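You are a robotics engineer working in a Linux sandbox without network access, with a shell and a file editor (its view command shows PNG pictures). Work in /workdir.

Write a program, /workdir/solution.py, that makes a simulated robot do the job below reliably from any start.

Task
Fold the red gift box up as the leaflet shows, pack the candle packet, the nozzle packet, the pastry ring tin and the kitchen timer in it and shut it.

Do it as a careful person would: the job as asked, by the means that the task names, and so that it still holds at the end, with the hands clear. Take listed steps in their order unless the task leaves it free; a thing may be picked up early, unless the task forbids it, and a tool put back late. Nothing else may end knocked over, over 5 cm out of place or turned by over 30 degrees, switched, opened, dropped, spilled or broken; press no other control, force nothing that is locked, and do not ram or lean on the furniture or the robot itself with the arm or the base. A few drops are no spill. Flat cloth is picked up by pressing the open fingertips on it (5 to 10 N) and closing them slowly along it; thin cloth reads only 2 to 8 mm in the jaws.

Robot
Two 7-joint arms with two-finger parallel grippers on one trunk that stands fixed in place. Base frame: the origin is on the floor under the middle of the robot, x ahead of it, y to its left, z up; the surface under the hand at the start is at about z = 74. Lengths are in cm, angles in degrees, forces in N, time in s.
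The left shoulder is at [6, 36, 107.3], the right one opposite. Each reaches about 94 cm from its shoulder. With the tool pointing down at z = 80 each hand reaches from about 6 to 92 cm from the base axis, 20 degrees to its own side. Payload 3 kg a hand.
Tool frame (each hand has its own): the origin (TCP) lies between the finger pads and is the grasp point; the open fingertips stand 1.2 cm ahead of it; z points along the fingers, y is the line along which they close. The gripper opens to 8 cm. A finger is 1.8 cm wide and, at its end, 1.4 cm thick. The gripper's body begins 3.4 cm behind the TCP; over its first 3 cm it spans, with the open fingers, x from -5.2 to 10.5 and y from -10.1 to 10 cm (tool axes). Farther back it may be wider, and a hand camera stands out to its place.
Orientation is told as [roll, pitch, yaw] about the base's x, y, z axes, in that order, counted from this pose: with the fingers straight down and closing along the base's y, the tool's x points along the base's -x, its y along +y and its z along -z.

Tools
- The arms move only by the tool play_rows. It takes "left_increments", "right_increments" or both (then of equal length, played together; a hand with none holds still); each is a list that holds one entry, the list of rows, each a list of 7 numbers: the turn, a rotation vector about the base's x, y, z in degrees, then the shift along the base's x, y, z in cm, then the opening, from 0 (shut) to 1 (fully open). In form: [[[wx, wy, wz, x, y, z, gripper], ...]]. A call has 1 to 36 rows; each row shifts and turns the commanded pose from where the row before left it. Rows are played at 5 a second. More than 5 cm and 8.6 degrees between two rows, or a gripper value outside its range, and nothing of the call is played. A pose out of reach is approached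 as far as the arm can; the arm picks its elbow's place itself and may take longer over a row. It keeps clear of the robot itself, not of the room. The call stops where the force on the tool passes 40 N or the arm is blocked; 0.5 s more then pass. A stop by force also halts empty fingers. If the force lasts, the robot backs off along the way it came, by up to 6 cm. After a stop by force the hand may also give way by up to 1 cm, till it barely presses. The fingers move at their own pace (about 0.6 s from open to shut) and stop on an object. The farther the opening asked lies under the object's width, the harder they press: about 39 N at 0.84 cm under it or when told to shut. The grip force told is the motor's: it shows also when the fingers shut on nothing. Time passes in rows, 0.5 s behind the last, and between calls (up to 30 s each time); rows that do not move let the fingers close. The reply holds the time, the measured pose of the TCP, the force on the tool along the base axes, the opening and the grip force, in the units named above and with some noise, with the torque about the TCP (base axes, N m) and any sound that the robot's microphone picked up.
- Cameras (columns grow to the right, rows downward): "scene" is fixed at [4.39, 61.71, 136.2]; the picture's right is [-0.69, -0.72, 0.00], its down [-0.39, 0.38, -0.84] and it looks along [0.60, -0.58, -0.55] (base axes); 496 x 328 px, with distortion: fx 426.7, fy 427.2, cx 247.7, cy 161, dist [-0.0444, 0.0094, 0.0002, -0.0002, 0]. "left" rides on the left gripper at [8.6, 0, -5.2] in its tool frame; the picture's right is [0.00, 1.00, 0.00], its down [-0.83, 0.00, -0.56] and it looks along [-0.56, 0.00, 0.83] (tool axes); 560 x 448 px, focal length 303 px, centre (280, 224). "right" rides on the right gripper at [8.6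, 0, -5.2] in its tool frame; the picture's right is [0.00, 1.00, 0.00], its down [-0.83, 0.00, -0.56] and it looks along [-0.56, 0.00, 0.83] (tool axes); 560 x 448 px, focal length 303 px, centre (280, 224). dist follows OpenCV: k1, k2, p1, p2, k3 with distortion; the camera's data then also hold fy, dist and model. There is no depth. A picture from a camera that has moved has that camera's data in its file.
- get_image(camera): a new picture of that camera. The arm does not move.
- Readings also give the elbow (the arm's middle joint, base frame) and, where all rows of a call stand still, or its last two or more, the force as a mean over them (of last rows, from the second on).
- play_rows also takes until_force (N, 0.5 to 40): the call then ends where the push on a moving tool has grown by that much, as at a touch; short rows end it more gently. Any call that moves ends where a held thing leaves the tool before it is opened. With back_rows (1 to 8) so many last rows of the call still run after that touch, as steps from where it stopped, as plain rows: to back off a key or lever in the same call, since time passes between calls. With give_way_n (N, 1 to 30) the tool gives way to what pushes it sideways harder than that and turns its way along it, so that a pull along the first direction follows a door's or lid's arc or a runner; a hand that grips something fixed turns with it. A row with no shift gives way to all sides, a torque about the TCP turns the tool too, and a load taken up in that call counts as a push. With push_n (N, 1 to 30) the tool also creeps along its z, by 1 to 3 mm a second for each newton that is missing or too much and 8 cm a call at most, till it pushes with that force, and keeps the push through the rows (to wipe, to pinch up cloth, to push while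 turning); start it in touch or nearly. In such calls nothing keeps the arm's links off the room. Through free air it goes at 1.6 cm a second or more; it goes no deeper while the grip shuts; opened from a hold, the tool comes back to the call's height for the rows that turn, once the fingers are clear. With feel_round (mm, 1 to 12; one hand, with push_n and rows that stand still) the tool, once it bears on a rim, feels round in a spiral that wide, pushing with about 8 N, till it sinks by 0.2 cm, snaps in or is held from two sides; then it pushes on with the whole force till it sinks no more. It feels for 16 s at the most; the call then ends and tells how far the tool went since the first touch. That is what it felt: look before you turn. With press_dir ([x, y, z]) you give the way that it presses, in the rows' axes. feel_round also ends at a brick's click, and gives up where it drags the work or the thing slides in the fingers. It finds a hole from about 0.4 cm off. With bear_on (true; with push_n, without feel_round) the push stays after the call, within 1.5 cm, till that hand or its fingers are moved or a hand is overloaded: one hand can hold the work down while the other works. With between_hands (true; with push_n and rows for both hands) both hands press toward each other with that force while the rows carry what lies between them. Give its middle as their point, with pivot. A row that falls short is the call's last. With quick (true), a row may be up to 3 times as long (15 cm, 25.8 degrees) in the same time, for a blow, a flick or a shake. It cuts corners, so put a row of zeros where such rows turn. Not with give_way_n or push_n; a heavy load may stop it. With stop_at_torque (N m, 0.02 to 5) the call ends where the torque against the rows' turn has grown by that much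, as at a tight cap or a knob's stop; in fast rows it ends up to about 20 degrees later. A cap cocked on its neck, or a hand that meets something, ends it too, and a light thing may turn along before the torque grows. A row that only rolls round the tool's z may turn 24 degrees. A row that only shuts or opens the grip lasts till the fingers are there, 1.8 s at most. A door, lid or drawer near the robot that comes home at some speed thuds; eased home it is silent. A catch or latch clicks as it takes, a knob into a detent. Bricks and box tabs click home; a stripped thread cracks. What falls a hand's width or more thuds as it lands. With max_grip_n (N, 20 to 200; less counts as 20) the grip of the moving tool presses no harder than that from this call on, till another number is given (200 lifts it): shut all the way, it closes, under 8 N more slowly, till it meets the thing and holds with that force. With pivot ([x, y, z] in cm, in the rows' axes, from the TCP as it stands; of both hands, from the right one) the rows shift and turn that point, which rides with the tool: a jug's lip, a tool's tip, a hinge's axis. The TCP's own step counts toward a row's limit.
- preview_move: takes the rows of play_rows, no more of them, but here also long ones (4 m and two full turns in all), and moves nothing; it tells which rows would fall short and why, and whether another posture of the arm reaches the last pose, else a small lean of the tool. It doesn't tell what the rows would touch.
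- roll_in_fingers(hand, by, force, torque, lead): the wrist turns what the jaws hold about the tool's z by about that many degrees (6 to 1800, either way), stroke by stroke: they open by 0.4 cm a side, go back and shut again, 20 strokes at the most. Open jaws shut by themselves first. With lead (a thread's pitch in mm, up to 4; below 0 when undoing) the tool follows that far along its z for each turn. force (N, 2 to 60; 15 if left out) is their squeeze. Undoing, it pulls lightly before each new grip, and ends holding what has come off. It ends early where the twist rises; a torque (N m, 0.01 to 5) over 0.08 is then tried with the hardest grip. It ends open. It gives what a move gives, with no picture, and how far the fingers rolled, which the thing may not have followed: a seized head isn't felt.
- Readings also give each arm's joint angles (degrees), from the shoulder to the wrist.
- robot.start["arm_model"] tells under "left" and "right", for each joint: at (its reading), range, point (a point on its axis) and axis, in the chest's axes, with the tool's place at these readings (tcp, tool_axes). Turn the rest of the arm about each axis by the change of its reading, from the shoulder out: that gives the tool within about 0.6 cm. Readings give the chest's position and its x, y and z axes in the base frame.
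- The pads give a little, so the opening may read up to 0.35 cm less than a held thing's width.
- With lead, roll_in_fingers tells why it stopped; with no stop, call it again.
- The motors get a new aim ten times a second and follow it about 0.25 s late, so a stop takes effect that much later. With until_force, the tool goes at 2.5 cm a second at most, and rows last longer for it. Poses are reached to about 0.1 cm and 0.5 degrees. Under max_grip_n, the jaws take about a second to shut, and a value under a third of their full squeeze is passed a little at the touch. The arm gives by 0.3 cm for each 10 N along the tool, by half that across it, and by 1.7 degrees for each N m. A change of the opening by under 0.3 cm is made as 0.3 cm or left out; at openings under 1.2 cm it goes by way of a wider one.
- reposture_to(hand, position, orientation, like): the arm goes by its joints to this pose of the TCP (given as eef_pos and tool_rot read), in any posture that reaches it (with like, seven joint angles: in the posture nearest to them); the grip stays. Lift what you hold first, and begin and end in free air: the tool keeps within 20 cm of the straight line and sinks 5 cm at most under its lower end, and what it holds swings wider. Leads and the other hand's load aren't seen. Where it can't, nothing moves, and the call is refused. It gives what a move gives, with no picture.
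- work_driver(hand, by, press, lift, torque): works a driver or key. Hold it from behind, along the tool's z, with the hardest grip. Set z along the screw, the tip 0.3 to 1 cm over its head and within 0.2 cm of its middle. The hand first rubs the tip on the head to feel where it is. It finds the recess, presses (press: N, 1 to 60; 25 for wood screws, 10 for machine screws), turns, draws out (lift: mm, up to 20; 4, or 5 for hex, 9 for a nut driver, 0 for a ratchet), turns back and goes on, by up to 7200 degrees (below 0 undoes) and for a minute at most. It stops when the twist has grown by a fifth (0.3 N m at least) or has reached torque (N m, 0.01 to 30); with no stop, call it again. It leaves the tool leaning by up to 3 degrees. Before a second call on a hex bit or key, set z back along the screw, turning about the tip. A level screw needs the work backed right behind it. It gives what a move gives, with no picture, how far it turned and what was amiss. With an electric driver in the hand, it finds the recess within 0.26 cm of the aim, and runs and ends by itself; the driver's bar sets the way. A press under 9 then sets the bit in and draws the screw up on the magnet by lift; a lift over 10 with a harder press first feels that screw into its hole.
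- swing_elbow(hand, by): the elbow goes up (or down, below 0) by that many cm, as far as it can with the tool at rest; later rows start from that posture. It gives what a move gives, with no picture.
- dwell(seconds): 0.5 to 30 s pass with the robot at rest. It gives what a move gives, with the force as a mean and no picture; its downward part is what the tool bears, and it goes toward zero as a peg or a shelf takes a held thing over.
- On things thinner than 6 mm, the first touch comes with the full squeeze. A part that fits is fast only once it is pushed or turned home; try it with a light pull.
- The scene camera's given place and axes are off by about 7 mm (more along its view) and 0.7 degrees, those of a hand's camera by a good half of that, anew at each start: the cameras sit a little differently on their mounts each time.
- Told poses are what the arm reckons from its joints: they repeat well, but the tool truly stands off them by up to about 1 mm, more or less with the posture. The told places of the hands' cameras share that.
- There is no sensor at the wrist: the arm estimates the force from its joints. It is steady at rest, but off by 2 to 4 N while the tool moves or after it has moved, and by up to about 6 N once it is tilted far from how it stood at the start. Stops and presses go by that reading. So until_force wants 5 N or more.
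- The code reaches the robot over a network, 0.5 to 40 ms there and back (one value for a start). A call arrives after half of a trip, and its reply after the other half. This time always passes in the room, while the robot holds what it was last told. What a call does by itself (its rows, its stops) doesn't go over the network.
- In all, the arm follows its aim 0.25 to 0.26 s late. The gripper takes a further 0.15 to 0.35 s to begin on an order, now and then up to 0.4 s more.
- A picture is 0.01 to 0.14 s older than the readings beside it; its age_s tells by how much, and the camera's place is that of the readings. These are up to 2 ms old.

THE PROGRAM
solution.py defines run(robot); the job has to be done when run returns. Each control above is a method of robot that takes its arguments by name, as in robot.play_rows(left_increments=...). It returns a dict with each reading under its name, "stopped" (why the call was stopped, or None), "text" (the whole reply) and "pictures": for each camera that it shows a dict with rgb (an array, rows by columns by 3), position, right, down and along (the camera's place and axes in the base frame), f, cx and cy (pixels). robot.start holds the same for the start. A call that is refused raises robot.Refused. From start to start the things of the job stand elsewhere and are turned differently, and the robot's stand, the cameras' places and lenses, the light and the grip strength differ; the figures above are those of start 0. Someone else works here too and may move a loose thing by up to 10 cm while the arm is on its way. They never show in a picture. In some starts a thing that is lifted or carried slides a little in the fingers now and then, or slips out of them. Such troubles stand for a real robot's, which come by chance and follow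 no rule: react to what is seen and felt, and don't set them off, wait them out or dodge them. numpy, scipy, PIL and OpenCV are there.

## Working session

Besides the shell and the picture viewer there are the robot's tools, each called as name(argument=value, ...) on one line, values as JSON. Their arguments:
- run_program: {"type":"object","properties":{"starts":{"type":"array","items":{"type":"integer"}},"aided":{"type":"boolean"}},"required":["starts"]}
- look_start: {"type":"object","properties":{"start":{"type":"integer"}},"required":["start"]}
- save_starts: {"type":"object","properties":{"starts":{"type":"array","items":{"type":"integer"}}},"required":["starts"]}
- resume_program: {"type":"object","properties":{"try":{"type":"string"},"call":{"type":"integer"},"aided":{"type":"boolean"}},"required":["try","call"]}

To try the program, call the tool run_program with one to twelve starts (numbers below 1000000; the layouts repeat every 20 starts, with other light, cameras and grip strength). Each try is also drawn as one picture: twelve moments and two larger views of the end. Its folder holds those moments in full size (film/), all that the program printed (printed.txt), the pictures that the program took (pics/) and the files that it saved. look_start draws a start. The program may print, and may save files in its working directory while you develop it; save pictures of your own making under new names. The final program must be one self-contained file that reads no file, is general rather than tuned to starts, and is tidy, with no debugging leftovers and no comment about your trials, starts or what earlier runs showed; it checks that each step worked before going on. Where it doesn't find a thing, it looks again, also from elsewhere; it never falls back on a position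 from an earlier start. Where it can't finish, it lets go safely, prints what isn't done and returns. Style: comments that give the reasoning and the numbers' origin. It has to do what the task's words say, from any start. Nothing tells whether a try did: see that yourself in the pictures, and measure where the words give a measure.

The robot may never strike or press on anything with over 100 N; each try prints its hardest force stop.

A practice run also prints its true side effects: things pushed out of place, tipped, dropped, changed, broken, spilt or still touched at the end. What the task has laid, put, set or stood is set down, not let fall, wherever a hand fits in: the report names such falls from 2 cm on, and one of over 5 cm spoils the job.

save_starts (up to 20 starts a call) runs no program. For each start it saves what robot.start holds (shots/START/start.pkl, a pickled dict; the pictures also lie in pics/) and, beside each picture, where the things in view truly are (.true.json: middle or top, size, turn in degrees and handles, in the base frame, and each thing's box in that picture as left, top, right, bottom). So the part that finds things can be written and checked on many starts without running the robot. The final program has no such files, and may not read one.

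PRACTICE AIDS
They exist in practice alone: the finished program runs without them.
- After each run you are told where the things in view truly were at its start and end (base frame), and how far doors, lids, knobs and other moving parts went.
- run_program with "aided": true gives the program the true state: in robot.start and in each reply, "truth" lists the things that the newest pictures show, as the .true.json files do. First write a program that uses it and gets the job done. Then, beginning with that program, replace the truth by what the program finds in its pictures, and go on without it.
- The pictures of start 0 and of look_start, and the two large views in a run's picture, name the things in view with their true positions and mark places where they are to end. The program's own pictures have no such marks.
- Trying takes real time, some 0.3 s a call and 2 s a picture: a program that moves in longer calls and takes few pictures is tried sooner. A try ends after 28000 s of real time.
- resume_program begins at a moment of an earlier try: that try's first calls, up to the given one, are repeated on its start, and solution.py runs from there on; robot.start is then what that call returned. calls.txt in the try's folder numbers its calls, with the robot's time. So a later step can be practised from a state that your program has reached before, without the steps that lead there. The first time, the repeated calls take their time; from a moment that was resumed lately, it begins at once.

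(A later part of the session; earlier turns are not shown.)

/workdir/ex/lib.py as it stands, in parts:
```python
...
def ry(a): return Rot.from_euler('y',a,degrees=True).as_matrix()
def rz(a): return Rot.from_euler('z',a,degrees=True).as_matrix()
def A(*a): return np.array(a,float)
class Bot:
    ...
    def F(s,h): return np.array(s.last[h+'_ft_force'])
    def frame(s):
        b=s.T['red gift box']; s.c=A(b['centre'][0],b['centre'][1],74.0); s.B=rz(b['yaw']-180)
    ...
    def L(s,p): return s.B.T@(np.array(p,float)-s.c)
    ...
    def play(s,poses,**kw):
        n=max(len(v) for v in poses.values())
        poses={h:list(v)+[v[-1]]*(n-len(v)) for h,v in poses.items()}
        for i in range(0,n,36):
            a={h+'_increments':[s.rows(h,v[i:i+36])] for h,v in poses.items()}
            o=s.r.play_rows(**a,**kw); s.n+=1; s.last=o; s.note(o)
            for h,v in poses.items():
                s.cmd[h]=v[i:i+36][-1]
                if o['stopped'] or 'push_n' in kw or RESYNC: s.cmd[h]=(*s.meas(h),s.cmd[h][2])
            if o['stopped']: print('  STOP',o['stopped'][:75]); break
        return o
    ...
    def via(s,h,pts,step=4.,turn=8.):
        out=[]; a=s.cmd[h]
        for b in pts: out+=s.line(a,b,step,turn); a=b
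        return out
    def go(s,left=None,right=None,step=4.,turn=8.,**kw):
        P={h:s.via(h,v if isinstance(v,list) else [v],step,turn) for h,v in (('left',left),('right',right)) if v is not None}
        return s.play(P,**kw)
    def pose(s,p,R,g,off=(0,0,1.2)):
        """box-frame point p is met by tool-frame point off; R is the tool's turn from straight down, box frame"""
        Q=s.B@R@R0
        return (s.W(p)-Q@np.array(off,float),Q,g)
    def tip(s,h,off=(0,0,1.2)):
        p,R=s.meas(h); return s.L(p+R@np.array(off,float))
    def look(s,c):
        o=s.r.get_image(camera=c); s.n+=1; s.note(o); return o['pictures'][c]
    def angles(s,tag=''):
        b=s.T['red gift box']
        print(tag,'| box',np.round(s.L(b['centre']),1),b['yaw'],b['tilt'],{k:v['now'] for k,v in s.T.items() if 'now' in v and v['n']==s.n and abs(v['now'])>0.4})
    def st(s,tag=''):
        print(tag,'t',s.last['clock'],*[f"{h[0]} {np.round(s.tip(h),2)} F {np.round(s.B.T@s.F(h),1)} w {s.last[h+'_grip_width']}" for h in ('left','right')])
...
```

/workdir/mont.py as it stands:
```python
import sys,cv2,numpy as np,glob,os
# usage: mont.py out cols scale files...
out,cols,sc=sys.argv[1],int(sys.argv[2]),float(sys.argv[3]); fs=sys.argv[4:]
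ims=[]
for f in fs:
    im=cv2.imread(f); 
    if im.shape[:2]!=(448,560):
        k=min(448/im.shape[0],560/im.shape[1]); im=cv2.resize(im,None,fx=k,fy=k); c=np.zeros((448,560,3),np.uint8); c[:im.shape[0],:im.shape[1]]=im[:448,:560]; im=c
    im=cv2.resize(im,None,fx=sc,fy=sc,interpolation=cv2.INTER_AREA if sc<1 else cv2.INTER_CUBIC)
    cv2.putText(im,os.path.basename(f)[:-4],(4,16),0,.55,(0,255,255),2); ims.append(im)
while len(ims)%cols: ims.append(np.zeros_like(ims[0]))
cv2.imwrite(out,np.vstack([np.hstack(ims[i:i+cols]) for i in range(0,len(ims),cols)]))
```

run_program(starts=[1], aided=true)

```text
start 1: the program ran to its end; ended at 57 s after 43 calls; force stops 1, the hardest at 43 N; side effects: gift is still touched; picture: runs/003_start1/film.png
truly, at the start (base frame, cm): red gift box middle [47.3, -21.1, 74.1], turned -179.0 degrees; candle packet middle [69.7, 9.6, 75.4], turned -170.0 degrees; red gift box inside top [47.3, -21.3, 74.3], turned -179.0 degrees; nozzle packet middle [54.9, 14.4, 75.4], turned -165.0 degrees; pastry ring tin middle [68.1, 17.2, 75.4], turned 102.0 degrees; kitchen timer middle [56.5, 6.7, 75.4], turned 102.0 degrees; red gift box leaflet middle [76.4, -24.2, 87.3], turned -79.0 degrees; red gift box left side middle [57.4, -21.0, 74.1], turned to -0.0 degrees (shut 90.0, open 0.0); blue t-shirt middle [71.5, 34.9, 76.8], its own corners (two of the hem, then the upper outer ends) [[65.2, 36.7, 74.2], [68.1, 28.0, 74.2], [71.1, 25.3, 74.1], [67.1, 43.2, 74.1]], the middle of its top edge [81.5, 32.8, 74.2], 21% lying open; red gift box left front ear middle [57.3, -10.3, 74.1], turned to -0.0 degrees (shut 90.0, open 0.0); red gift box left back ear middle [57.5, -31.6, 74.1], turned to 0.0 degrees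 (shut 90.0, open 0.0); white goods tray middle [62.1, 11.8, 74.6], turned 102.0 degrees; red gift box front wall middle [47.2, -10.5, 74.1], turned to -0.0 degrees (shut 90.0, open 0.0); red gift box wall top middle [47.2, -7.7, 74.1], turned to -0.0 degrees (shut 90.0, open 0.0); red gift box inner wall middle [47.1, -5.0, 74.1], turned to 0.0 degrees (shut 90.0, open 0.0); red gift box back wall middle [47.4, -31.8, 74.1], turned to -0.0 degrees (shut 90.0, open 0.0)
truly, at the end (base frame, cm): red gift box middle [47.4, -21.1, 74.1], turned -179.0 degrees; candle packet middle [69.7, 9.6, 75.4], turned -170.0 degrees; red gift box inside top [47.4, -21.3, 74.3], turned -179.0 degrees; nozzle packet middle [54.9, 14.4, 75.4], turned -165.0 degrees; pastry ring tin middle [68.1, 17.2, 75.4], turned 102.0 degrees; kitchen timer middle [56.5, 6.7, 75.4], turned 102.0 degrees; red gift box right side middle [37.2, -21.2, 74.2], turned to 0.7 degrees (shut 90.0, open 0.0); red gift box right back ear middle [37.4, -31.8, 74.2], turned to 0.0 degrees (shut 90.0, open 0.0); red gift box right front ear middle [37.1, -10.4, 74.2], turned to 0.0 degrees (shut 90.0, open 0.0); red gift box back wall middle [47.5, -31.7, 74.2], turned to 0.0 degrees (shut 90.0, open 0.0); red gift box front wall middle [47.3, -10.5, 74.2], turned to 0.0 degrees (shut 90.0, open 0.0); red gift box inner wall middle [47.2, -4.9, 74.2], turned to -0.0 degrees (shut 90.0, open 0.0); red gift box left side middle [57.5, -21.0, 74.2], turned to 0.0 degrees (shut 90.0, open 0.0); red gift box right lid wing middle [38.5, -42.2, 74.2], turned to 0.1 degrees (shut 90.0, open 0.0); red gift box left back ear middle [57.5, -31.6, 74.2], turned to 0.1 degrees (shut 90.0, open 0.0); red gift box lid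 middle [47.5, -41.8, 74.2], turned to -0.0 degrees (shut 90.0, open 0.0)
truly, parts that move: red gift box left side turns from 90 (shut) to 0 (open) degrees: -0 at the start, -0 to -0 on the way, 0 at the end; red gift box left front ear turns from 90 (shut) to 0 (open) degrees: -0 at the start, -0 to -0 on the way, 0 at the end; red gift box left back ear turns from 90 (shut) to 0 (open) degrees: 0 at the start, 0 to 0.1 on the way, 0.1 at the end; red gift box front wall turns from 90 (shut) to 0 (open) degrees: -0 at the start, -0 to -0 on the way, 0 at the end; red gift box wall top turns from 90 (shut) to 0 (open) degrees: -0 at the start, -0 to 0.1 on the way, 0.1 at the end; red gift box inner wall turns from 90 (shut) to 0 (open) degrees: 0 at the start, 0 to 0 on the way, -0 at the end; red gift box back wall turns from 90 (shut) to 0 (open) degrees: -0 at the start, -0 to -0 on the way, 0 at the end; red gift box right back ear turns from 90 (shut) to 0 (open) degrees: 0 at the start, 0 to 0 on the way, 0 at the end
ight hand): the force on the tool changed by as much as 
 t 26.5 l [15.24 46.2  32.16] F [ 0.8  0.7 -0.1] w 8.0 r [-6.03  0.06  0.31] F [-3.8 -1.3 16.3] w 0.0
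(-6, 0) | box [0.  0.  0.1] -179.0 0 {}
  off | box [0.  0.  0.2] -179.0 0 {}
  STOP stopped in row 6 (right hand): the force on the tool changed by as much as 
 t 31.3 l [15.25 46.2  32.16] F [ 0.8  0.3 -1. ] w 8.0 r [-7.61 -0.11  0.31] F [-4.2 -0.7 16. ] w 0.0
(-7.65, 0) | box [0.  0.  0.1] -179.0 0 {}
  off | box [-0.1  0.   0.2] -179.0 0 {}
  STOP stopped in row 6 (right hand): the force on the tool changed by as much as 
 t 36.7 l [15.24 46.2  32.16] F [1.1 0.9 0.2] w 8.0 r [  0.03 -10.45   0.29] F [-4.9  0.3 15. ] w 0.0
(0, -10.5) | box [-0.1  0.   0.1] -179.0 0 {}
  off | box [-0.1  0.   0.2] -179.0 0 {}
  STOP stopped in row 5 (right hand): the force on the tool changed by as much as 
 t 41.9 l [15.26 46.21 32.15] F [0.6 0.1 0.5] w 8.0 r [ -0.05 -19.95   0.3 ] F [-3.3  1.2 12.8] w 0.0
(0, -20) | box [-0.1  0.   0.2] -179.0 0 {}
  off | box [-0.1  0.   0.2] -179.0 0 {}
  STOP stopped in row 3 (right hand): the force on the tool changed by as much as 
press t 47.7 l [15.26 46.2  32.15] F [-0.2 -0.2 -0.1] w 8.0 r [-9.57 -0.03  0.19] F [-2.6  0.2 16.1] w 6.8
 | box [-0.1  0.   0.1] -179.0 0 {}
  STOP stopped in row 1 (right hand): the force on the tool passed its limit at 43
closed t 48.8 l [15.28 46.2  32.14] F [-0.4 -0.4 -0.1] w 8.0 r [-9.46 -0.06  0.21] F [-2.   0.6  8.9] w 6.2
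 | box [ 0.1 -0.   0.2] -180.0 0 {}
0.8
roll 0 t 50.1 l [15.26 46.21 32.16] F [-0.6 -0.4  0.5] w 8.0 r [-9.43 -0.03  0.33] F [-4.6  0.1 13.3] w 6.08
 | box [ 0.1 -0.   0.1] -180.0 0 {'right side': 2.8}
5.4
roll 1 t 51.4 l [15.26 46.2  32.15] F [-0.7 -0.3  0.7] w 8.0 r [-9.33 -0.04  0.57] F [-3.   0.2 17.1] w 5.42
 | box [ 0.3 -0.   0.1] -179.0 0 {'right side': 0.7}
0.1
roll 2 t 52.8 l [15.26 46.21 32.15] F [-0.6 -0.5  0.5] w 8.0 r [-9.17 -0.02  0.79] F [-1.5  0.2 15.7] w 5.08
 | box [ 0.3 -0.   0.1] -179.0 0 {'right side': 0.7}
0.0
roll 3 t 54.1 l [15.26 46.21 32.15] F [-0.8 -0.4  0.7] w 8.0 r [-9.02 -0.01  1.03] F [ 0.7 -0.  16.3] w 4.75
 | box [ 0.2 -0.   0.1] -179.0 0 {'right side': 0.7}
0.1
roll 4 t 55.4 l [15.27 46.21 32.15] F [-0.2 -0.2  1. ] w 8.0 r [-8.9   0.01  1.19] F [ 4.   0.2 15.9] w 4.45
 | box [ 0.1 -0.   0.1] -179.0 0 {'right side': 0.7}
0.0
roll 5 t 56.7 l [15.27 46.2  32.14] F [-0.2  0.   1.2] w 8.0 r [-8.74  0.    1.4 ] F [ 3.1  1.6 17.3] w 4.1
 | box [ 0.1 -0.   0.1] -179.0 0 {'right side': 0.7}
0.1
```

```bash
cd /workdir; head -22 runs/003_start1/printed.txt | cut -c1-330; ls runs/003_start1/pics/*.png
```

```text
['red gift box', 'candle packet', 'inside', 'nozzle packet', 'pastry ring tin', 'kitchen timer', 'leaflet', 'left side', 'blue t-shirt', 'left front ear', 'left back ear', 'white goods tray', 'front wall', 'wall top', 'inner wall', 'back wall']
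t0 | box [0.  0.  0.1] -179.0 0 {}
['red gift box', 'candle packet', 'inside', 'nozzle packet', 'pastry ring tin', 'kitchen timer', 'left side', 'blue t-shirt', 'left back ear', 'front wall', 'back wall', 'right back ear', 'right side', 'right lid wing', 'lid', 'right front ear']
look | box [0.  0.  0.1] -179.0 0 {}
dwell | box [0.  0.  0.1] -179.0 0 {}
  STOP stopped in row 7 (right hand): the force on the tool changed by as much as 
 t 11.6 l [15.25 46.2  32.15] F [ 1.4  0.8 -1.2] w 8.0 r [0.01 0.05 0.31] F [-5.2 -2.1 17.6] w 0.0
(0, 0) | box [0.  0.  0.1] -179.0 0 {}
  off | box [0.  0.  0.2] -179.0 0 {}
  STOP stopped in row 5 (right hand): the force on the tool changed by as much as 
 t 16.7 l [15.24 46.19 32.16] F [ 0.9 -0.5 -1.8] w 8.0 r [-0.02 10.51  0.31] F [-6.2 -2.7 16.5] w 0.0
(0, 10.5) | box [0.  0.  0.2] -179.0 0 {}
  off | box [0.  0.  0.2] -179.0 0 {}
  STOP stopped in row 5 (right hand): the force on the tool changed by as much as 
 t 21.4 l [15.24 46.19 32.16] F [ 1.1 -0.3  0. ] w 8.0 r [-0.    6.96  0.32] F [-4.4 -2.3 14.4] w 0.0
(0, 7) | box [0.  0.  0.1] -179.0 0 {}
  off | box [0.  0.  0.2] -179.0 0 {}
  STOP stopped in row 5 (right hand): the force on the tool changed by as much as 
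 t 26.5 l [15.24 46.2  32.16] F [ 0.8  0.7 -0.1] w 8.0 r [-6.03  0.06  0.31] F [-3.8 -1.3 16.3] w 0.0
(-6, 0) | box [0.  0.  0.1] -179.0 0 {}
  off | box [0.  0.  0.2] -179.0 0 {}
  STOP stopped in row 6 (right hand): the force on the tool changed by as much as 
runs/003_start1/pics/000_left.png
runs/003_start1/pics/000_right.png
runs/003_start1/pics/000_scene.png
runs/003_start1/pics/002_right.png
runs/003_start1/pics/053_right.png
```

```bash
cd /workdir; cat >> ex/lib.py <<'E'
def survey(b):
    b.go(left=b.pose((-6,14,28),rz(0),1),right=b.pose((-6,-16,28),rz(0),1))
    b.look('left'); b.look('right'); print(len([k for k,v in b.T.items() if v['n']==b.n and 'now' in v]),'hinges')
def hold(b,h,p,R,g,N=20):
    b.go(**{h:b.pose((p[0],p[1],1.2),R,g)})
    b.go(**{h:b.pose((p[0],p[1],-.5),R,g)},step=.3,until_force=6)
    b.play({h:[b.cmd[h]]*5},push_n=N,bear_on=True)
E
cat > ex/e3.py <<'E'
def run(robot):
    b=Bot(robot); b.frame(); survey(b)
    RL=rz(-90); RR=ry(-4)@rz(90); off=(0,4,1.2)
    b.go(left=b.pose((0,7,10),RL,1),right=b.pose((-13.3,-5,10),RR,1,off))
    hold(b,'left',(0,7),RL,1,25); b.st('held'); b.angles()
    b.go(right=b.pose((-13.3,-4,1.),RR,1,off))
    b.go(right=b.pose((-13.3,-4,-.5),RR,1,off),step=.2,until_force=5); print('table',b.tip('right',off)); b.st()
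    z=b.tip('right',off)[2]
    for dl in (.15,.3,.45):
        u0=b.L(b.T['right side']['pivot'])[0]
        b.go(right=[b.pose((-13.3,-4,z+1),RR,1,off),b.pose((-13.3,-4,z+.05),RR,1,off)],step=1)
        b.go(right=b.pose((u0-4.9+dl,-4,z+.05),RR,1,off),step=.2); print('edge',dl,b.tip('right',off)); b.st(); b.angles()
        for a0,a1 in ((0,4),(4,10),(10,20),(20,30)):
            P=[b.pose((u0-(4.9-dl)*np.cos(np.radians(a)),-4,z+.05+(4.9-dl)*np.sin(np.radians(a))),RR,1,off) for a in np.arange(a0+2,a1+1,2)]
            b.play({'right':P}); print(a1,b.tip('right',off)); b.st(); b.angles(a1)
        if b.T['right side']['now']>20: break
        b.go(right=b.pose((-13.3,-4,z+2.5),RR,1,off),step=1)
    b.go(right=b.pose((-13.3,-4,z+2.5),RR,1,off),step=1); b.angles('free')
    robot.dwell(seconds=5); b.go(right=b.cmd['right']); b.angles('free')
E
cat ex/lib.py ex/e3.py > solution.py
```

```text
(no output)
```

run_program(starts=[1], aided=true)

```text
start 1: the program ran to its end; ended at 46 s after 33 calls; force stops 0; side effects: gift is still touched; picture: runs/004_start1/film.png
truly, at the start (base frame, cm): red gift box middle [47.3, -21.1, 74.1], turned -179.0 degrees; candle packet middle [69.7, 9.6, 75.4], turned -170.0 degrees; red gift box inside top [47.3, -21.3, 74.3], turned -179.0 degrees; nozzle packet middle [54.9, 14.4, 75.4], turned -165.0 degrees; pastry ring tin middle [68.1, 17.2, 75.4], turned 102.0 degrees; kitchen timer middle [56.5, 6.7, 75.4], turned 102.0 degrees; red gift box leaflet middle [76.4, -24.2, 87.3], turned -79.0 degrees; red gift box left side middle [57.4, -21.0, 74.1], turned to -0.0 degrees (shut 90.0, open 0.0); blue t-shirt middle [71.5, 34.9, 76.8], its own corners (two of the hem, then the upper outer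 ends) [[65.2, 36.7, 74.2], [68.1, 28.0, 74.2], [71.1, 25.3, 74.1], [67.1, 43.2, 74.1]], the middle of its top edge [81.5, 32.8, 74.2], 21% lying open; red gift box left front ear middle [57.3, -10.3, 74.1], turned to -0.0 degrees (shut 90.0, open 0.0); red gift box left back ear middle [57.5, -31.6, 74.1], turned to 0.0 degrees (shut 90.0, open 0.0); white goods tray middle [62.1, 11.8, 74.6], turned 102.0 degrees; red gift box front wall middle [47.2, -10.5, 74.1], turned to -0.0 degrees (shut 90.0, open 0.0); red gift box wall top middle [47.2, -7.7, 74.1], turned to -0.0 degrees (shut 90.0, open 0.0); red gift box inner wall middle [47.1, -5.0, 74.1], turned to 0.0 degrees (shut 90.0, open 0.0); red gift box back wall middle [47.4, -31.8, 74.1], turned to -0.0 degrees (shut 90.0, open 0.0)
truly, at the end (base frame, cm): red gift box middle [47.6, -21.4, 74.2], turned -179.0 degrees; candle packet middle [69.7, 9.6, 75.4], turned -170.0 degrees; red gift box inside top [47.6, -21.6, 74.3], turned -179.0 degrees; nozzle packet middle [54.9, 14.4, 75.4], turned -165.0 degrees; pastry ring tin middle [68.1, 17.2, 75.4], turned 102.0 degrees; kitchen timer middle [56.5, 6.7, 75.4], turned 102.0 degrees; red gift box front wall middle [47.4, -10.8, 74.2], turned to 0.1 degrees (shut 90.0, open 0.0); red gift box right side middle [37.5, -21.6, 74.2], turned to 0.3 degrees (shut 90.0, open 0.0); red gift box wall top middle [47.4, -8.0, 74.2], turned to -0.0 degrees (shut 90.0, open 0.0); red gift box right back ear middle [37.7, -32.2, 74.2], turned to 0.0 degrees (shut 90.0, open 0.0); red gift box inner wall middle [47.3, -5.2, 74.2], turned to -0.0 degrees (shut 90.0, open 0.0); red gift box right front ear middle [37.3, -10.8, 74.2], turned to 0.0 degrees (shut 90.0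, open 0.0); red gift box left front ear middle [57.5, -10.5, 74.2], turned to 0.1 degrees (shut 90.0, open 0.0); red gift box left side middle [57.7, -21.2, 74.2], turned to 0.0 degrees (shut 90.0, open 0.0); red gift box back wall middle [47.8, -32.0, 74.2], turned to -0.0 degrees (shut 90.0, open 0.0); red gift box right lid wing middle [38.9, -42.6, 74.2], turned to 0.0 degrees (shut 90.0, open 0.0)
truly, parts that move: red gift box left side turns from 90 (shut) to 0 (open) degrees: -0 at the start, -0 to -0 on the way, 0 at the end; red gift box left front ear turns from 90 (shut) to 0 (open) degrees: -0 at the start, -0 to 0.1 on the way, 0.1 at the end; red gift box left back ear turns from 90 (shut) to 0 (open) degrees: 0 at the start, 0 to 0 on the way, 0 at the end; red gift box front wall turns from 90 (shut) to 0 (open) degrees: -0 at the start, -0 to 0.1 on the way, 0.1 at the end; red gift box wall top turns from 90 (shut) to 0 (open) degrees: -0 at the start, -0 to -0 on the way, -0 at the end; red gift box inner wall turns from 90 (shut) to 0 (open) degrees: 0 at the start, 0 to 0 on the way, -0 at the end; red gift box back wall turns from 90 (shut) to 0 (open) degrees: -0 at the start, -0 to -0 on the way, -0 at the end; red gift box right front ear turns from 90 (shut) to 0 (open) degrees: -0 at the start, -0 to -0 on the way, 0 at the end
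.1] -179.0 0 {}
4 [-12.49  -4.14   0.45]
 t 16.1 l [0.14 6.93 0.27] F [-2.6  6.1 23.9] w 8.0 r [-8.49 -4.13  0.71] F [-4.4  0.8 -1.1] w 8.0
4 | box [ 0.1 -0.1  0.2] -179.0 0 {'right side': 3.3}
10 [-12.31  -4.02   1.05]
 t 17.2 l [0.15 6.93 0.27] F [-2.7  6.5 24.3] w 8.0 r [-8.32 -4.02  1.33] F [-0.8  0.4 -1.3] w 8.0
10 | box [ 0.1 -0.2  0.2] -179.0 0 {'right side': 1.1}
20 [-12.05  -4.05   1.79]
 t 18.7 l [0.15 6.91 0.27] F [-2.7  6.  24.2] w 8.0 r [-8.06 -4.05  2.07] F [-2.   0.6 -1.3] w 8.0
20 | box [ 0.1 -0.2  0.2] -179.0 0 {'right side': 1.1}
30 [-11.72  -4.02   2.59]
 t 20.2 l [0.15 6.91 0.27] F [-2.4  5.6 23.6] w 8.0 r [-7.73 -4.01  2.87] F [-1.6  0.3 -1.5] w 8.0
30 | box [ 0.1 -0.2  0.2] -179.0 0 {'right side': 1.1}
edge 0.3 [-12.43  -4.11   0.13]
 t 24.0 l [0.17 6.89 0.27] F [-1.9  4.9 23.7] w 8.0 r [-8.44 -4.11  0.38] F [-7.6  0.2  1. ] w 8.0
 | box [ 0.2 -0.2  0.2] -179.0 0 {'right side': 0.9}
4 [-12.35  -4.15   0.39]
 t 24.9 l [0.19 6.87 0.29] F [-1.2  4.4 23.3] w 8.0 r [-8.36 -4.15  0.65] F [-6.  -0.4 -1.2] w 8.0
4 | box [ 0.2 -0.2  0.2] -179.0 0 {'right side': 4.1}
10 [-12.07  -4.09   0.98]
 t 26.2 l [0.21 6.86 0.29] F [-2.2  6.6 25.4] w 8.0 r [-8.08 -4.09  1.26] F [-0.7  0.4 -0.8] w 8.0
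10 | box [ 0.2 -0.2  0.1] -179.0 0 {}
20 [-11.81  -4.01   1.77]
 t 27.7 l [0.22 6.85 0.29] F [-2.2  6.2 25.4] w 8.0 r [-7.82 -4.01  2.05] F [-0.5 -0.5 -2. ] w 8.0
20 | box [ 0.2 -0.2  0.1] -179.0 0 {}
30 [-11.56  -4.04   2.46]
 t 29.2 l [0.22 6.84 0.29] F [-2.1  6.1 25.6] w 8.0 r [-7.57 -4.04  2.74] F [-1.8 -0.2 -0.9] w 8.0
30 | box [ 0.2 -0.2  0.1] -179.0 0 {}
edge 0.45 [-12.24  -4.15   0.13]
 t 33.3 l [0.31 6.82 0.27] F [-0.6  4.4 24.5] w 8.0 r [-8.24 -4.14  0.37] F [-9.5 -1.5 -0.9] w 8.0
 | box [ 0.3 -0.3  0.2] -179.0 0 {}
4 [-12.19  -4.19   0.42]
 t 34.3 l [0.32 6.82 0.27] F [-0.6  4.6 24.7] w 8.0 r [-8.2  -4.17  0.66] F [-7.8 -1.3 -2.2] w 8.0
4 | box [ 0.3 -0.3  0.2] -179.0 0 {'right side': 3.1}
10 [-11.82  -4.04   0.97]
 t 35.4 l [0.33 6.81 0.27] F [-0.2  4.8 24.5] w 8.0 r [-7.83 -4.03  1.24] F [-1.1  1.2  0.3] w 8.0
10 | box [ 0.3 -0.3  0.2] -179.0 0 {}
20 [-11.57  -4.07   1.7 ]
 t 36.9 l [0.33 6.8  0.27] F [-0.4  4.2 24.4] w 8.0 r [-7.58 -4.07  1.98] F [ 0.1  1.4 -0.2] w 8.0
20 | box [ 0.3 -0.3  0.2] -179.0 0 {}
30 [-11.25  -4.06   2.43]
 t 38.4 l [0.33 6.8  0.27] F [-0.2  4.2 24. ] w 8.0 r [-7.26 -4.06  2.71] F [-0.4  0.7  0.1] w 8.0
30 | box [ 0.3 -0.3  0.2] -179.0 0 {}
free | box [ 0.3 -0.3  0.2] -179.0 0 {}
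free | box [ 0.3 -0.3  0.2] -179.0 0 {}
```

```bash
cd /workdir; cat > ex/e4.py <<'E'
def trial(b,name,RR,g,off,dl,da=3,top=24,press=0.0,v=-4,extra=0):
    u0=b.L(b.T['right side']['pivot'])[0]
    b.go(right=[b.pose((u0-5.9,v,3),RR,g,off),b.pose((u0-5.6,v,.8),RR,g,off)],step=2)
    b.go(right=b.pose((u0-5.6,v,-.5),RR,g,off),step=.2,until_force=5)
    z=b.tip('right',off)[2]-press
    P=b.via('right',[b.pose((u0-5.6,v,z),RR,g,off),b.pose((u0-4.9+dl,v,z),RR,g,off)],step=.2)
    b.play({'right':P}); f=b.B.T@b.F('right'); t=b.tip('right',off)
    P=[b.pose((u0-(4.9-dl-extra*a/top)*np.cos(np.radians(a)),v,z+(4.9-dl-extra*a/top)*np.sin(np.radians(a))),RR,g,off) for a in np.arange(da,top+1,da)]
    b.play({'right':P}); print(name,'z',round(z,2),'edge',t-A(u0,0,0),f,'end',b.tip('right',off)-A(u0,0,0),b.B.T@b.F('right')); b.angles('   held')
    b.go(right=b.pose((u0-6.5,v,z+2.5),RR,g,off),step=1); b.angles('   free')
    if b.T['right side']['now']>1.5:
        b.go(right=[b.pose((u0-6,v,6),RR,g,off),b.pose((u0-3,v,6),RR,g,off),b.pose((u0-3.2,v,.5),RR,g,off),b.pose((u0-3.2,v,3),RR,g,off)],step=1); b.angles('   flat')
def run(robot):
    b=Bot(robot); b.frame(); survey(b)
    RL=rz(-90)
    b.go(left=b.pose((2.5,7,10),RL,1),right=b.pose((-14,-5,10),rz(0),0))
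    hold(b,'left',(2.5,7),RL,1,25); b.st('held'); b.angles()
    trial(b,'xside 0',rz(0),0,(-.9,0,1.2),.3)
    trial(b,'xside over 6',ry(6),0,(-.9,0,1.2),.3)
    trial(b,'xside ramp 4',ry(-4),0,(-.9,0,1.2),.3)
    trial(b,'pad 2.5',ry(-2.5)@rz(90),1,(0,4,1.2),.3)
    trial(b,'pad 2.5 fast',ry(-2.5)@rz(90),1,(0,4,1.2),.3,da=8)
    trial(b,'back',rz(90),0,(0,-1.4,1.2),.3)
E
cat ex/lib.py ex/e4.py > solution.py; sed -i "s/if o\['stopped'\]: print('  STOP',o\['stopped'\]\[:75\]); break/if o['stopped']:\n                if 'as much as' not in o['stopped']: print('  STOP',o['stopped'][:150])\n                break/" ex/lib.py; cat ex/lib.py ex/e4.py > solution.py
```

```text
(no output)
```

run_program(starts=[1], aided=true)

```text
start 1: the program ran to its end; ended at 80 s after 37 calls; force stops 0; side effects: gift left side is still touched; picture: runs/005_start1/film.png
truly, at the start (base frame, cm): red gift box middle [47.3, -21.1, 74.1], turned -179.0 degrees; candle packet middle [69.7, 9.6, 75.4], turned -170.0 degrees; red gift box inside top [47.3, -21.3, 74.3], turned -179.0 degrees; nozzle packet middle [54.9, 14.4, 75.4], turned -165.0 degrees; pastry ring tin middle [68.1, 17.2, 75.4], turned 102.0 degrees; kitchen timer middle [56.5, 6.7, 75.4], turned 102.0 degrees; red gift box leaflet middle [76.4, -24.2, 87.3], turned -79.0 degrees; red gift box left side middle [57.4, -21.0, 74.1], turned to -0.0 degrees (shut 90.0, open 0.0); blue t-shirt middle [71.5, 34.9, 76.8], its own corners (two of the hem, then the upper outer ends) [[65.2, 36.7, 74.2], [68.1, 28.0, 74.2], [71.1, 25.3, 74.1], [67.1, 43.2, 74.1]], the middle of its top edge [81.5, 32.8, 74.2], 21% lying open; red gift box left front ear middle [57.3, -10.3, 74.1], turned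 to -0.0 degrees (shut 90.0, open 0.0); red gift box left back ear middle [57.5, -31.6, 74.1], turned to 0.0 degrees (shut 90.0, open 0.0); white goods tray middle [62.1, 11.8, 74.6], turned 102.0 degrees; red gift box front wall middle [47.2, -10.5, 74.1], turned to -0.0 degrees (shut 90.0, open 0.0); red gift box wall top middle [47.2, -7.7, 74.1], turned to -0.0 degrees (shut 90.0, open 0.0); red gift box inner wall middle [47.1, -5.0, 74.1], turned to 0.0 degrees (shut 90.0, open 0.0); red gift box back wall middle [47.4, -31.8, 74.1], turned to -0.0 degrees (shut 90.0, open 0.0)
truly, at the end (base frame, cm): red gift box middle [47.5, -21.2, 74.2], turned -180.0 degrees; candle packet middle [69.7, 9.6, 75.4], turned -170.0 degrees; red gift box inside top [47.5, -21.4, 74.3], turned -180.0 degrees; nozzle packet middle [54.9, 14.4, 75.4], turned -165.0 degrees; pastry ring tin middle [68.1, 17.2, 75.4], turned 102.0 degrees; kitchen timer middle [56.5, 6.7, 75.4], turned 102.0 degrees; red gift box front wall middle [47.4, -10.6, 74.2], turned to 0.0 degrees (shut 90.0, open 0.0); red gift box wall top middle [47.4, -7.8, 74.2], turned to -0.0 degrees (shut 90.0, open 0.0); red gift box left front ear middle [57.5, -10.4, 74.2], turned to 0.0 degrees (shut 90.0, open 0.0); red gift box inner wall middle [47.4, -5.1, 74.2], turned to -0.0 degrees (shut 90.0, open 0.0); red gift box left side middle [57.6, -21.2, 74.2], turned to 0.0 degrees (shut 90.0, open 0.0); red gift box right side middle [37.3, -21.3, 74.2], turned to 0.0 degrees (shut 90.0, open 0.0); red gift box right front ear middle [37.3, -10.5, 74.2], turned to 0.0 degrees (shut 90.0, open 0.0); red gift box right back ear middle [37.4, -31.9, 74.2], turned to -0.0 degrees (shut 90.0, open 0.0); red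 gift box back wall middle [47.5, -31.9, 74.2], turned to -0.0 degrees (shut 90.0, open 0.0); red gift box left back ear middle [57.6, -31.8, 74.2], turned to -0.0 degrees (shut 90.0, open 0.0)
truly, parts that move: red gift box left side turns from 90 (shut) to 0 (open) degrees: -0 at the start, -0 to -0 on the way, 0 at the end; red gift box left front ear turns from 90 (shut) to 0 (open) degrees: -0 at the start, -0 to -0 on the way, 0 at the end; red gift box left back ear turns from 90 (shut) to 0 (open) degrees: 0 at the start, 0 to 0 on the way, -0 at the end; red gift box front wall turns from 90 (shut) to 0 (open) degrees: -0 at the start, -0 to -0 on the way, 0 at the end; red gift box wall top turns from 90 (shut) to 0 (open) degrees: -0 at the start, -0 to -0 on the way, -0 at the end; red gift box inner wall turns from 90 (shut) to 0 (open) degrees: 0 at the start, 0 to 0 on the way, -0 at the end; red gift box back wall turns from 90 (shut) to 0 (open) degrees: -0 at the start, -0 to -0 on the way, -0 at the end; red gift box right front ear turns from 90 (shut) to 0 (open) degrees: -0 at the start, -0 to -0 on the way, 0 at the end
10 hinges
held t 10.7 l [2.71 6.88 0.26] F [-4.7  8.8 25.9] w 7.95 r [-14.1   -4.98  10.09] F [-0.4  0.3  0.7] w 0.0
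 | box [-0.  -0.1  0.1] -180.0 0 {}
xside 0 z 1.98 edge [-4.78 -4.08  4.44] [-0.99  0.42  0.4 ] end [-4.43 -3.97  6.3 ] [-1.39  0.32 -1.3 ]
   held | box [-0.  -0.1  0.1] -180.0 0 {}
   free | box [-0.  -0.1  0.1] -180.0 0 {}
xside over 6 z 1.85 edge [-4.8  -4.03  4.34] [-1.98  1.23  1.1 ] end [-4.38 -4.    6.12] [ 0.61  0.69 -0.8 ]
   held | box [-0.  -0.1  0.1] -180.0 0 {}
   free | box [ 0.1 -0.1  0.1] -180.0 0 {}
xside ramp 4 z 1.93 edge [-4.82 -4.09  4.38] [-1.49  0.43 -0.2 ] end [-4.48 -4.07  6.22] [-1.39  0.62 -1.1 ]
   held | box [ 0.1 -0.2  0.1] -180.0 0 {}
   free | box [ 0.1 -0.2  0.1] -180.0 0 {}
  STOP stopped in row 8 (right hand): the arm was blocked (forearm on the other arm); the commanded pose is now the measured one
  STOP stopped in row 8 (left hand): the arm was blocked (arm near the other arm); the commanded pose is now the measured one
pad 2.5 z 5.0 edge [-7.47 -1.76  5.  ] [0.11 0.4  0.8 ] end [-7.02 -1.78  6.93] [-0.57  1.51 -0.1 ]
   held | box [ 0.1 -0.1  0.2] -180.0 0 {}
   free | box [ 0.1 -0.1  0.2] -180.0 0 {}
pad 2.5 fast z 2.84 edge [-7.95 -1.79  6.21] [-2.19  0.84  0.4 ] end [-7.55 -1.8   8.04] [-1.39  0.62 -0.7 ]
   held | box [ 0.1 -0.1  0.2] -180.0 0 {}
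   free | box [ 0.1 -0.1  0.2] -180.0 0 {}
back z 2.83 edge [-8.85 -4.85  6.22] [-2.89  0.55 -0.5 ] end [-8.46 -4.87  8.07] [-1.18  1.12 -1.  ]
   held | box [ 0.1 -0.1  0.2] -180.0 0 {}
   free | box [ 0.2 -0.1  0.2] -180.0 0 {}
```

```bash
cd /workdir; P=runs/005_start1/film; python3 mont.py v/a.png 3 1 $P/02*.png $P/04*.png $P/09*.png; python3 -c "
import cv2; print(cv2.imread('$P/'+__import__('os').listdir('$P')[0]).shape)"; grep -o "^4 {.*truth" runs/002_start9/printed.txt | cut -c1-700
```

```text
(400, 640, 3)
4 {'stopped': None, 'text': 'right hand would fall short: row 1 (row 1: the arm would meet the other arm; short by 1.2 cm and 0.0 degrees; no clear posture reaches the last pose from here; it does with the tool turned by [-1.0, -15.0, 0.0] degrees about the base axes)', 'right hand would fall short': 'row 1 (row 1: the arm would meet the other arm; short by 1.2 cm and 0.0 degrees; no clear posture reaches the last pose from here; it does with the tool turned by [-1.0, -15.0, 0.0] degrees about the base axes)', 'truth
```

View /workdir/v/a.png

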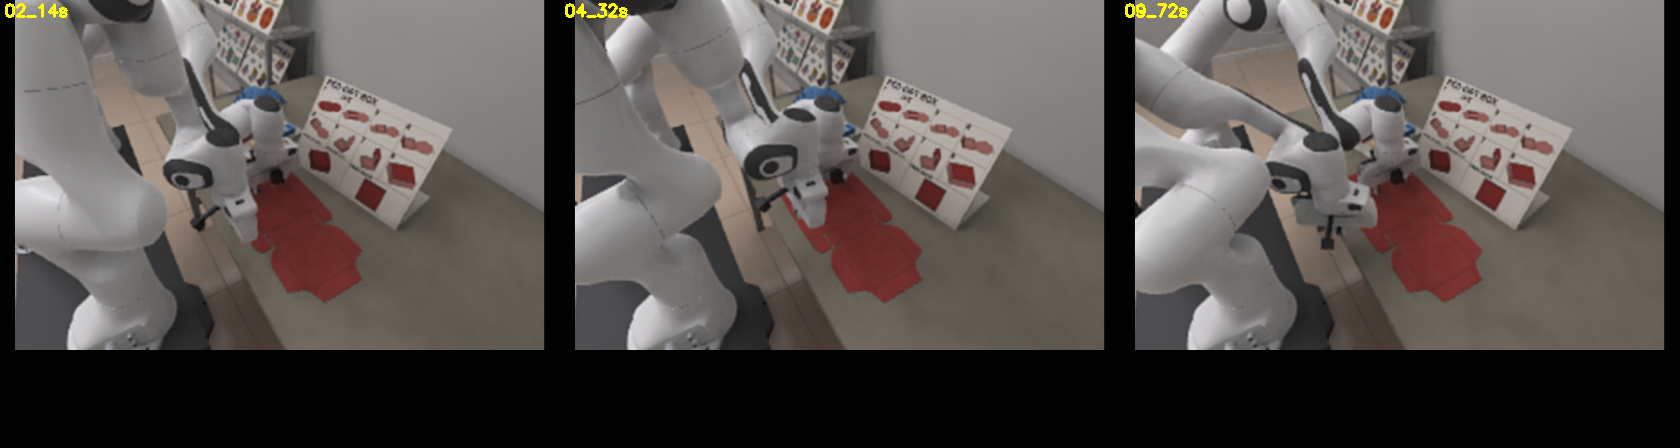

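```bash
cd /workdir; cat > ex/e5.py <<'E'
def run(robot):
    b=Bot(robot); b.frame(); survey(b)
    RL=rz(-90); RR=ry(-12)@rz(90); off=(0,4,1.2); v=-5
    b.go(left=b.pose((0,10,10),RL,1),right=b.pose((-14,v,10),RR,1,off))
    hold(b,'left',(0,10),RL,1,25); b.st('held'); b.angles()
    b.go(right=b.pose((-13.6,v,1.),RR,1,off))
    b.go(right=b.pose((-13.6,v,-1.1),RR,1,off),step=.2,until_force=5); print('down',b.tip('right',off))
    z=b.tip('right',off)[2]+.05
    u0=b.L(b.T['right side']['pivot'])[0]
    dl=.3+.2*z
    dl=0.15+z*0.21+0.15
    def P(a): return b.pose((u0-(4.9-dl)*np.cos(np.radians(a)),v,z+(4.9-dl)*np.sin(np.radians(a))),RR,1,off)
    b.go(right=P(0),step=.2); print('edge',b.tip('right',off)); b.st(); b.angles()
    for a in (3,6,9,12,16,20,25,30,40,50):
        b.play({'right':[P(a-1.5),P(a),P(a),P(a)]}); print(a,b.tip('right',off),b.B.T@b.F('right'),b.B.T@A(*b.last['right_torque']),b.T['right side']['now'])
    b.angles()
    RR=ry(-2)@rz(90)
    for a in (60,75,90,105,120,135,150):
        h=3.0 if a<125 else 2.0
        u=u0-h/np.tan(np.radians(a))-.15/np.sin(np.radians(a))
        b.go(right=b.pose((u,v,h+.15),RR,1,off),step=.5); b.play({'right':[b.cmd['right']]*3}); print(a,'held',b.B.T@b.F('right'),b.T['right side']['now'])
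        b.go(right=b.pose((u-3.,v,h+.15),RR,1,off),step=.7);  print(a,'free',b.B.T@b.F('right'),b.T['right side']['now'])
    for k in range(3):
        robot.dwell(seconds=5); b.go(right=b.cmd['right']); b.angles('5 s')
E
cat ex/lib.py ex/e5.py > solution.py
```

```text
(no output)
```

run_program(starts=[9], aided=true)

```text
start 9: the program ran to its end; ended at 79 s after 47 calls; force stops 0; side effects: gift front is still touched; picture: runs/006_start9/film.png
truly, at the start (base frame, cm): red gift box middle [51.3, -20.3, 74.1], turned 175.0 degrees; candle packet middle [52.9, 28.6, 75.4], turned -85.0 degrees; red gift box inside top [51.3, -20.5, 74.3], turned 175.0 degrees; nozzle packet middle [46.8, 14.3, 75.4], turned -80.0 degrees; pastry ring tin middle [45.2, 27.7, 75.4], turned -173.0 degrees; kitchen timer middle [54.5, 15.2, 75.4], turned -173.0 degrees; white goods tray middle [50.0, 21.2, 74.6], turned -173.0 degrees; red gift box right side middle [41.2, -19.4, 74.1], turned to -0.0 degrees (shut 90.0, open 0.0); red gift box back wall middle [50.4, -30.9, 74.1], turned to -0.0 degrees (shut 90.0, open 0.0); red gift box left side middle [61.4, -21.2, 74.1], turned to -0.0 degrees (shut 90.0, open 0.0); red gift box front wall middle [52.2, -9.7, 74.1], turned to -0.0 degrees (shut 90.0, open 0.0); red gift box right back ear middle [40.3, -30.0, 74.1], turned to 0.0 degrees (shut 90.0, open 0.0); red gift box wall top middle [52.5, -6.9, 74.1], turned to -0.0 degrees (shut 90.0, open 0.0); red gift box right front ear middle [42.2, -8.7, 74.1], turned to -0.0 degrees (shut 90.0, open 0.0); red gift box left back ear middle [60.5, -31.7, 74.1], turned to 0.0 degrees (shut 90.0, open 0.0); red gift box left front ear middle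 [62.3, -10.5, 74.1], turned to -0.0 degrees (shut 90.0, open 0.0)
truly, at the end (base frame, cm): red gift box middle [53.0, -20.2, 74.2], turned -179.0 degrees; candle packet middle [52.9, 28.6, 75.4], turned -85.0 degrees; red gift box inside top [53.0, -20.4, 74.3], turned -179.0 degrees; nozzle packet middle [46.8, 14.3, 75.4], turned -80.0 degrees; pastry ring tin middle [45.2, 27.7, 75.4], turned -173.0 degrees; kitchen timer middle [54.5, 15.2, 75.4], turned -173.0 degrees; red gift box front wall middle [52.9, -9.6, 74.1], turned to 0.1 degrees (shut 90.0, open 0.0); red gift box wall top middle [52.8, -6.8, 74.1], turned to 0.1 degrees (shut 90.0, open 0.0); red gift box inner wall middle [52.8, -4.1, 74.2], turned to -0.0 degrees (shut 90.0, open 0.0); red gift box right side middle [42.9, -20.4, 74.2], turned to 0.0 degrees (shut 90.0, open 0.0); red gift box right back ear middle [43.1, -30.9, 74.2], turned to -0.1 degrees (shut 90.0, open 0.0); red gift box back wall middle [53.2, -30.9, 74.2], turned to -0.4 degrees (shut 90.0, open 0.0); red gift box right front ear middle [42.8, -9.6, 74.2], turned to 0.5 degrees (shut 90.0, open 0.0); red gift box left front ear middle [63.0, -9.3, 74.2], turned to 0.5 degrees (shut 90.0, open 0.0); red gift box left side middle [63.1, -20.1, 74.2], turned to 0.0 degrees (shut 90.0, open 0.0); red gift box right lid wing middle [44.2, -41.4, 74.2], turned to -0.0 degrees (shut 90.0, open 0.0)
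truly, parts that move: red gift box right side turns from 90 (shut) to 0 (open) degrees: -0 at the start, -0 to 11.9 on the way, 0 at the end; red gift box back wall turns from 90 (shut) to 0 (open) degrees: -0 at the start, -2 to -0 on the way, -0.4 at the end; red gift box left side turns from 90 (shut) to 0 (open) degrees: -0 at the start, -0 to -0 on the way, 0 at the end; red gift box front wall turns from 90 (shut) to 0 (open) degrees: -0 at the start, -0 to 11.1 on the way, 0.1 at the end; red gift box right back ear turns from 90 (shut) to 0 (open) degrees: 0 at the start, -0.1 to 0 on the way, -0.1 at the end; red gift box wall top turns from 90 (shut) to 0 (open) degrees: -0 at the start, -0 to 0.1 on the way, 0.1 at the end; red gift box right front ear turns from 90 (shut) to 0 (open) degrees: -0 at the start, -0 to 10 on the way, 0.5 at the end; red gift box left back ear turns from 90 (shut) to 0 (open) degrees: 0 at the start, -0.1 to 0 on the way, -0.1 at the end
10 hinges
held t 9.6 l [0.07 9.9  0.29] F [-6.7  4.7 25. ] w 7.99 r [-10.09  -5.08  10.91] F [-0.1 -1.1  0.6] w 7.99
 | box [ 0.1 -0.1  0.2] 175.0 0 {}
down [-13.65  -5.12  -1.02]
edge [-12.34  -5.07  -0.86]
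 t 15.4 l [0.09 9.87 0.29] F [-6.4  3.5 25.5] w 7.99 r [-8.43 -5.08 -0.02] F [-0.2 -0.7  0.5] w 7.99
 | box [ 0.1 -0.1  0.2] 175.0 0 {}
3 [-12.32  -5.12  -0.62] [-0.39 -0.13 -0.5 ] [-0.13 -0.11  0.02] 0.0
6 [-12.34  -5.12  -0.36] [-0.74 -0.77 -1.7 ] [ 0.06 -0.04  0.13] 0.1
9 [-12.34  -5.16  -0.13] [-1.79 -0.16 -0.9 ] [-0.03 -0.15  0.04] 1.1
12 [-12.3   -5.17   0.04] [-3.09 -1.37 -1.4 ] [-0.05 -0.18  0.01] 1.7
16 [-12.22  -5.15   0.39] [-4.19 -2.58 -2.4 ] [-0.01 -0.16  0.1 ] 2.4
20 [-12.19  -5.14   0.72] [-5.61 -1.29 -2.2 ] [-0.02 -0.11  0.04] 3.3
25 [-12.11  -5.16   1.08] [-6.6  -1.38 -1.9 ] [-0.07 -0.1   0.09] 4.2
30 [-11.96  -5.21   1.4 ] [-8.53 -2.35 -1.5 ] [-0.19  0.05  0.12] 5.3
40 [-11.61  -5.22   2.12] [-10.18  -4.1   -1.9 ] [-0.08  0.07  0.18] 8.6
50 [-11.08  -5.27   2.65] [-12.97  -5.45  -1.8 ] [-0.21  0.01  0.26] 11.6
 | box [1.  0.1 1.4] 178.0 9 {'right side': 11.6, 'back wall': -1.7, 'front wall': 9.1, 'right front ear': 8.0, 'left front ear': 8.6}
60 held [-13.3   -6.28  -1.2 ] 11.9
60 free [-0.4  -0.03 -1.  ] 0.0
75 held [ 0.05 -0.6   1.5 ] 0.0
75 free [ 0.01 -2.41  1.1 ] 0.0
90 held [-0.93 -0.88  0.9 ] 0.0
90 free [ 0.57  0.35 -0.1 ] 0.0
105 held [-0.69 -0.16  0.4 ] 0.0
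105 free [-0.24  0.48  0.  ] 0.0
120 held [-0.14  0.49 -0.2 ] 0.0
120 free [ 0.56 -0.65  0.3 ] 0.0
135 held [ 0.82 -0.23 -0.2 ] 0.0
135 free [-0.26 -0.42  0.5 ] 0.0
150 held [-0.52  0.26 -0.2 ] 0.0
150 free [-0.88 -0.28 -0.4 ] 0.0
5 s | box [1.7 0.2 0.2] -179.0 0 {'right front ear': 0.6, 'left front ear': 0.5}
5 s | box [1.7 0.2 0.2] -179.0 0 {'right front ear': 0.5, 'left front ear': 0.5}
5 s | box [1.7 0.2 0.2] -179.0 0 {'right front ear': 0.5, 'left front ear': 0.5}
```

```bash
cd /workdir; sed -i 's/v=-5$/v=-6.3/; s/(0,10,10),RL/(-1,4.7,10),RL/; s/(0,10),RL,1,25/(-1,4.7),RL,1,25/' ex/e5.py; sed -i 's/dl=0.15+z\*0.21+0.15/dl=0.3/' ex/e5.py; head -8 ex/e5.py; cat ex/lib.py ex/e5.py > solution.py
```

```text
def run(robot):
    b=Bot(robot); b.frame(); survey(b)
    RL=rz(-90); RR=ry(-12)@rz(90); off=(0,4,1.2); v=-6.3
    b.go(left=b.pose((-1,4.7,10),RL,1),right=b.pose((-14,v,10),RR,1,off))
    hold(b,'left',(-1,4.7),RL,1,25); b.st('held'); b.angles()
    b.go(right=b.pose((-13.6,v,1.),RR,1,off))
    b.go(right=b.pose((-13.6,v,-1.1),RR,1,off),step=.2,until_force=5); print('down',b.tip('right',off))
    z=b.tip('right',off)[2]+.05
```

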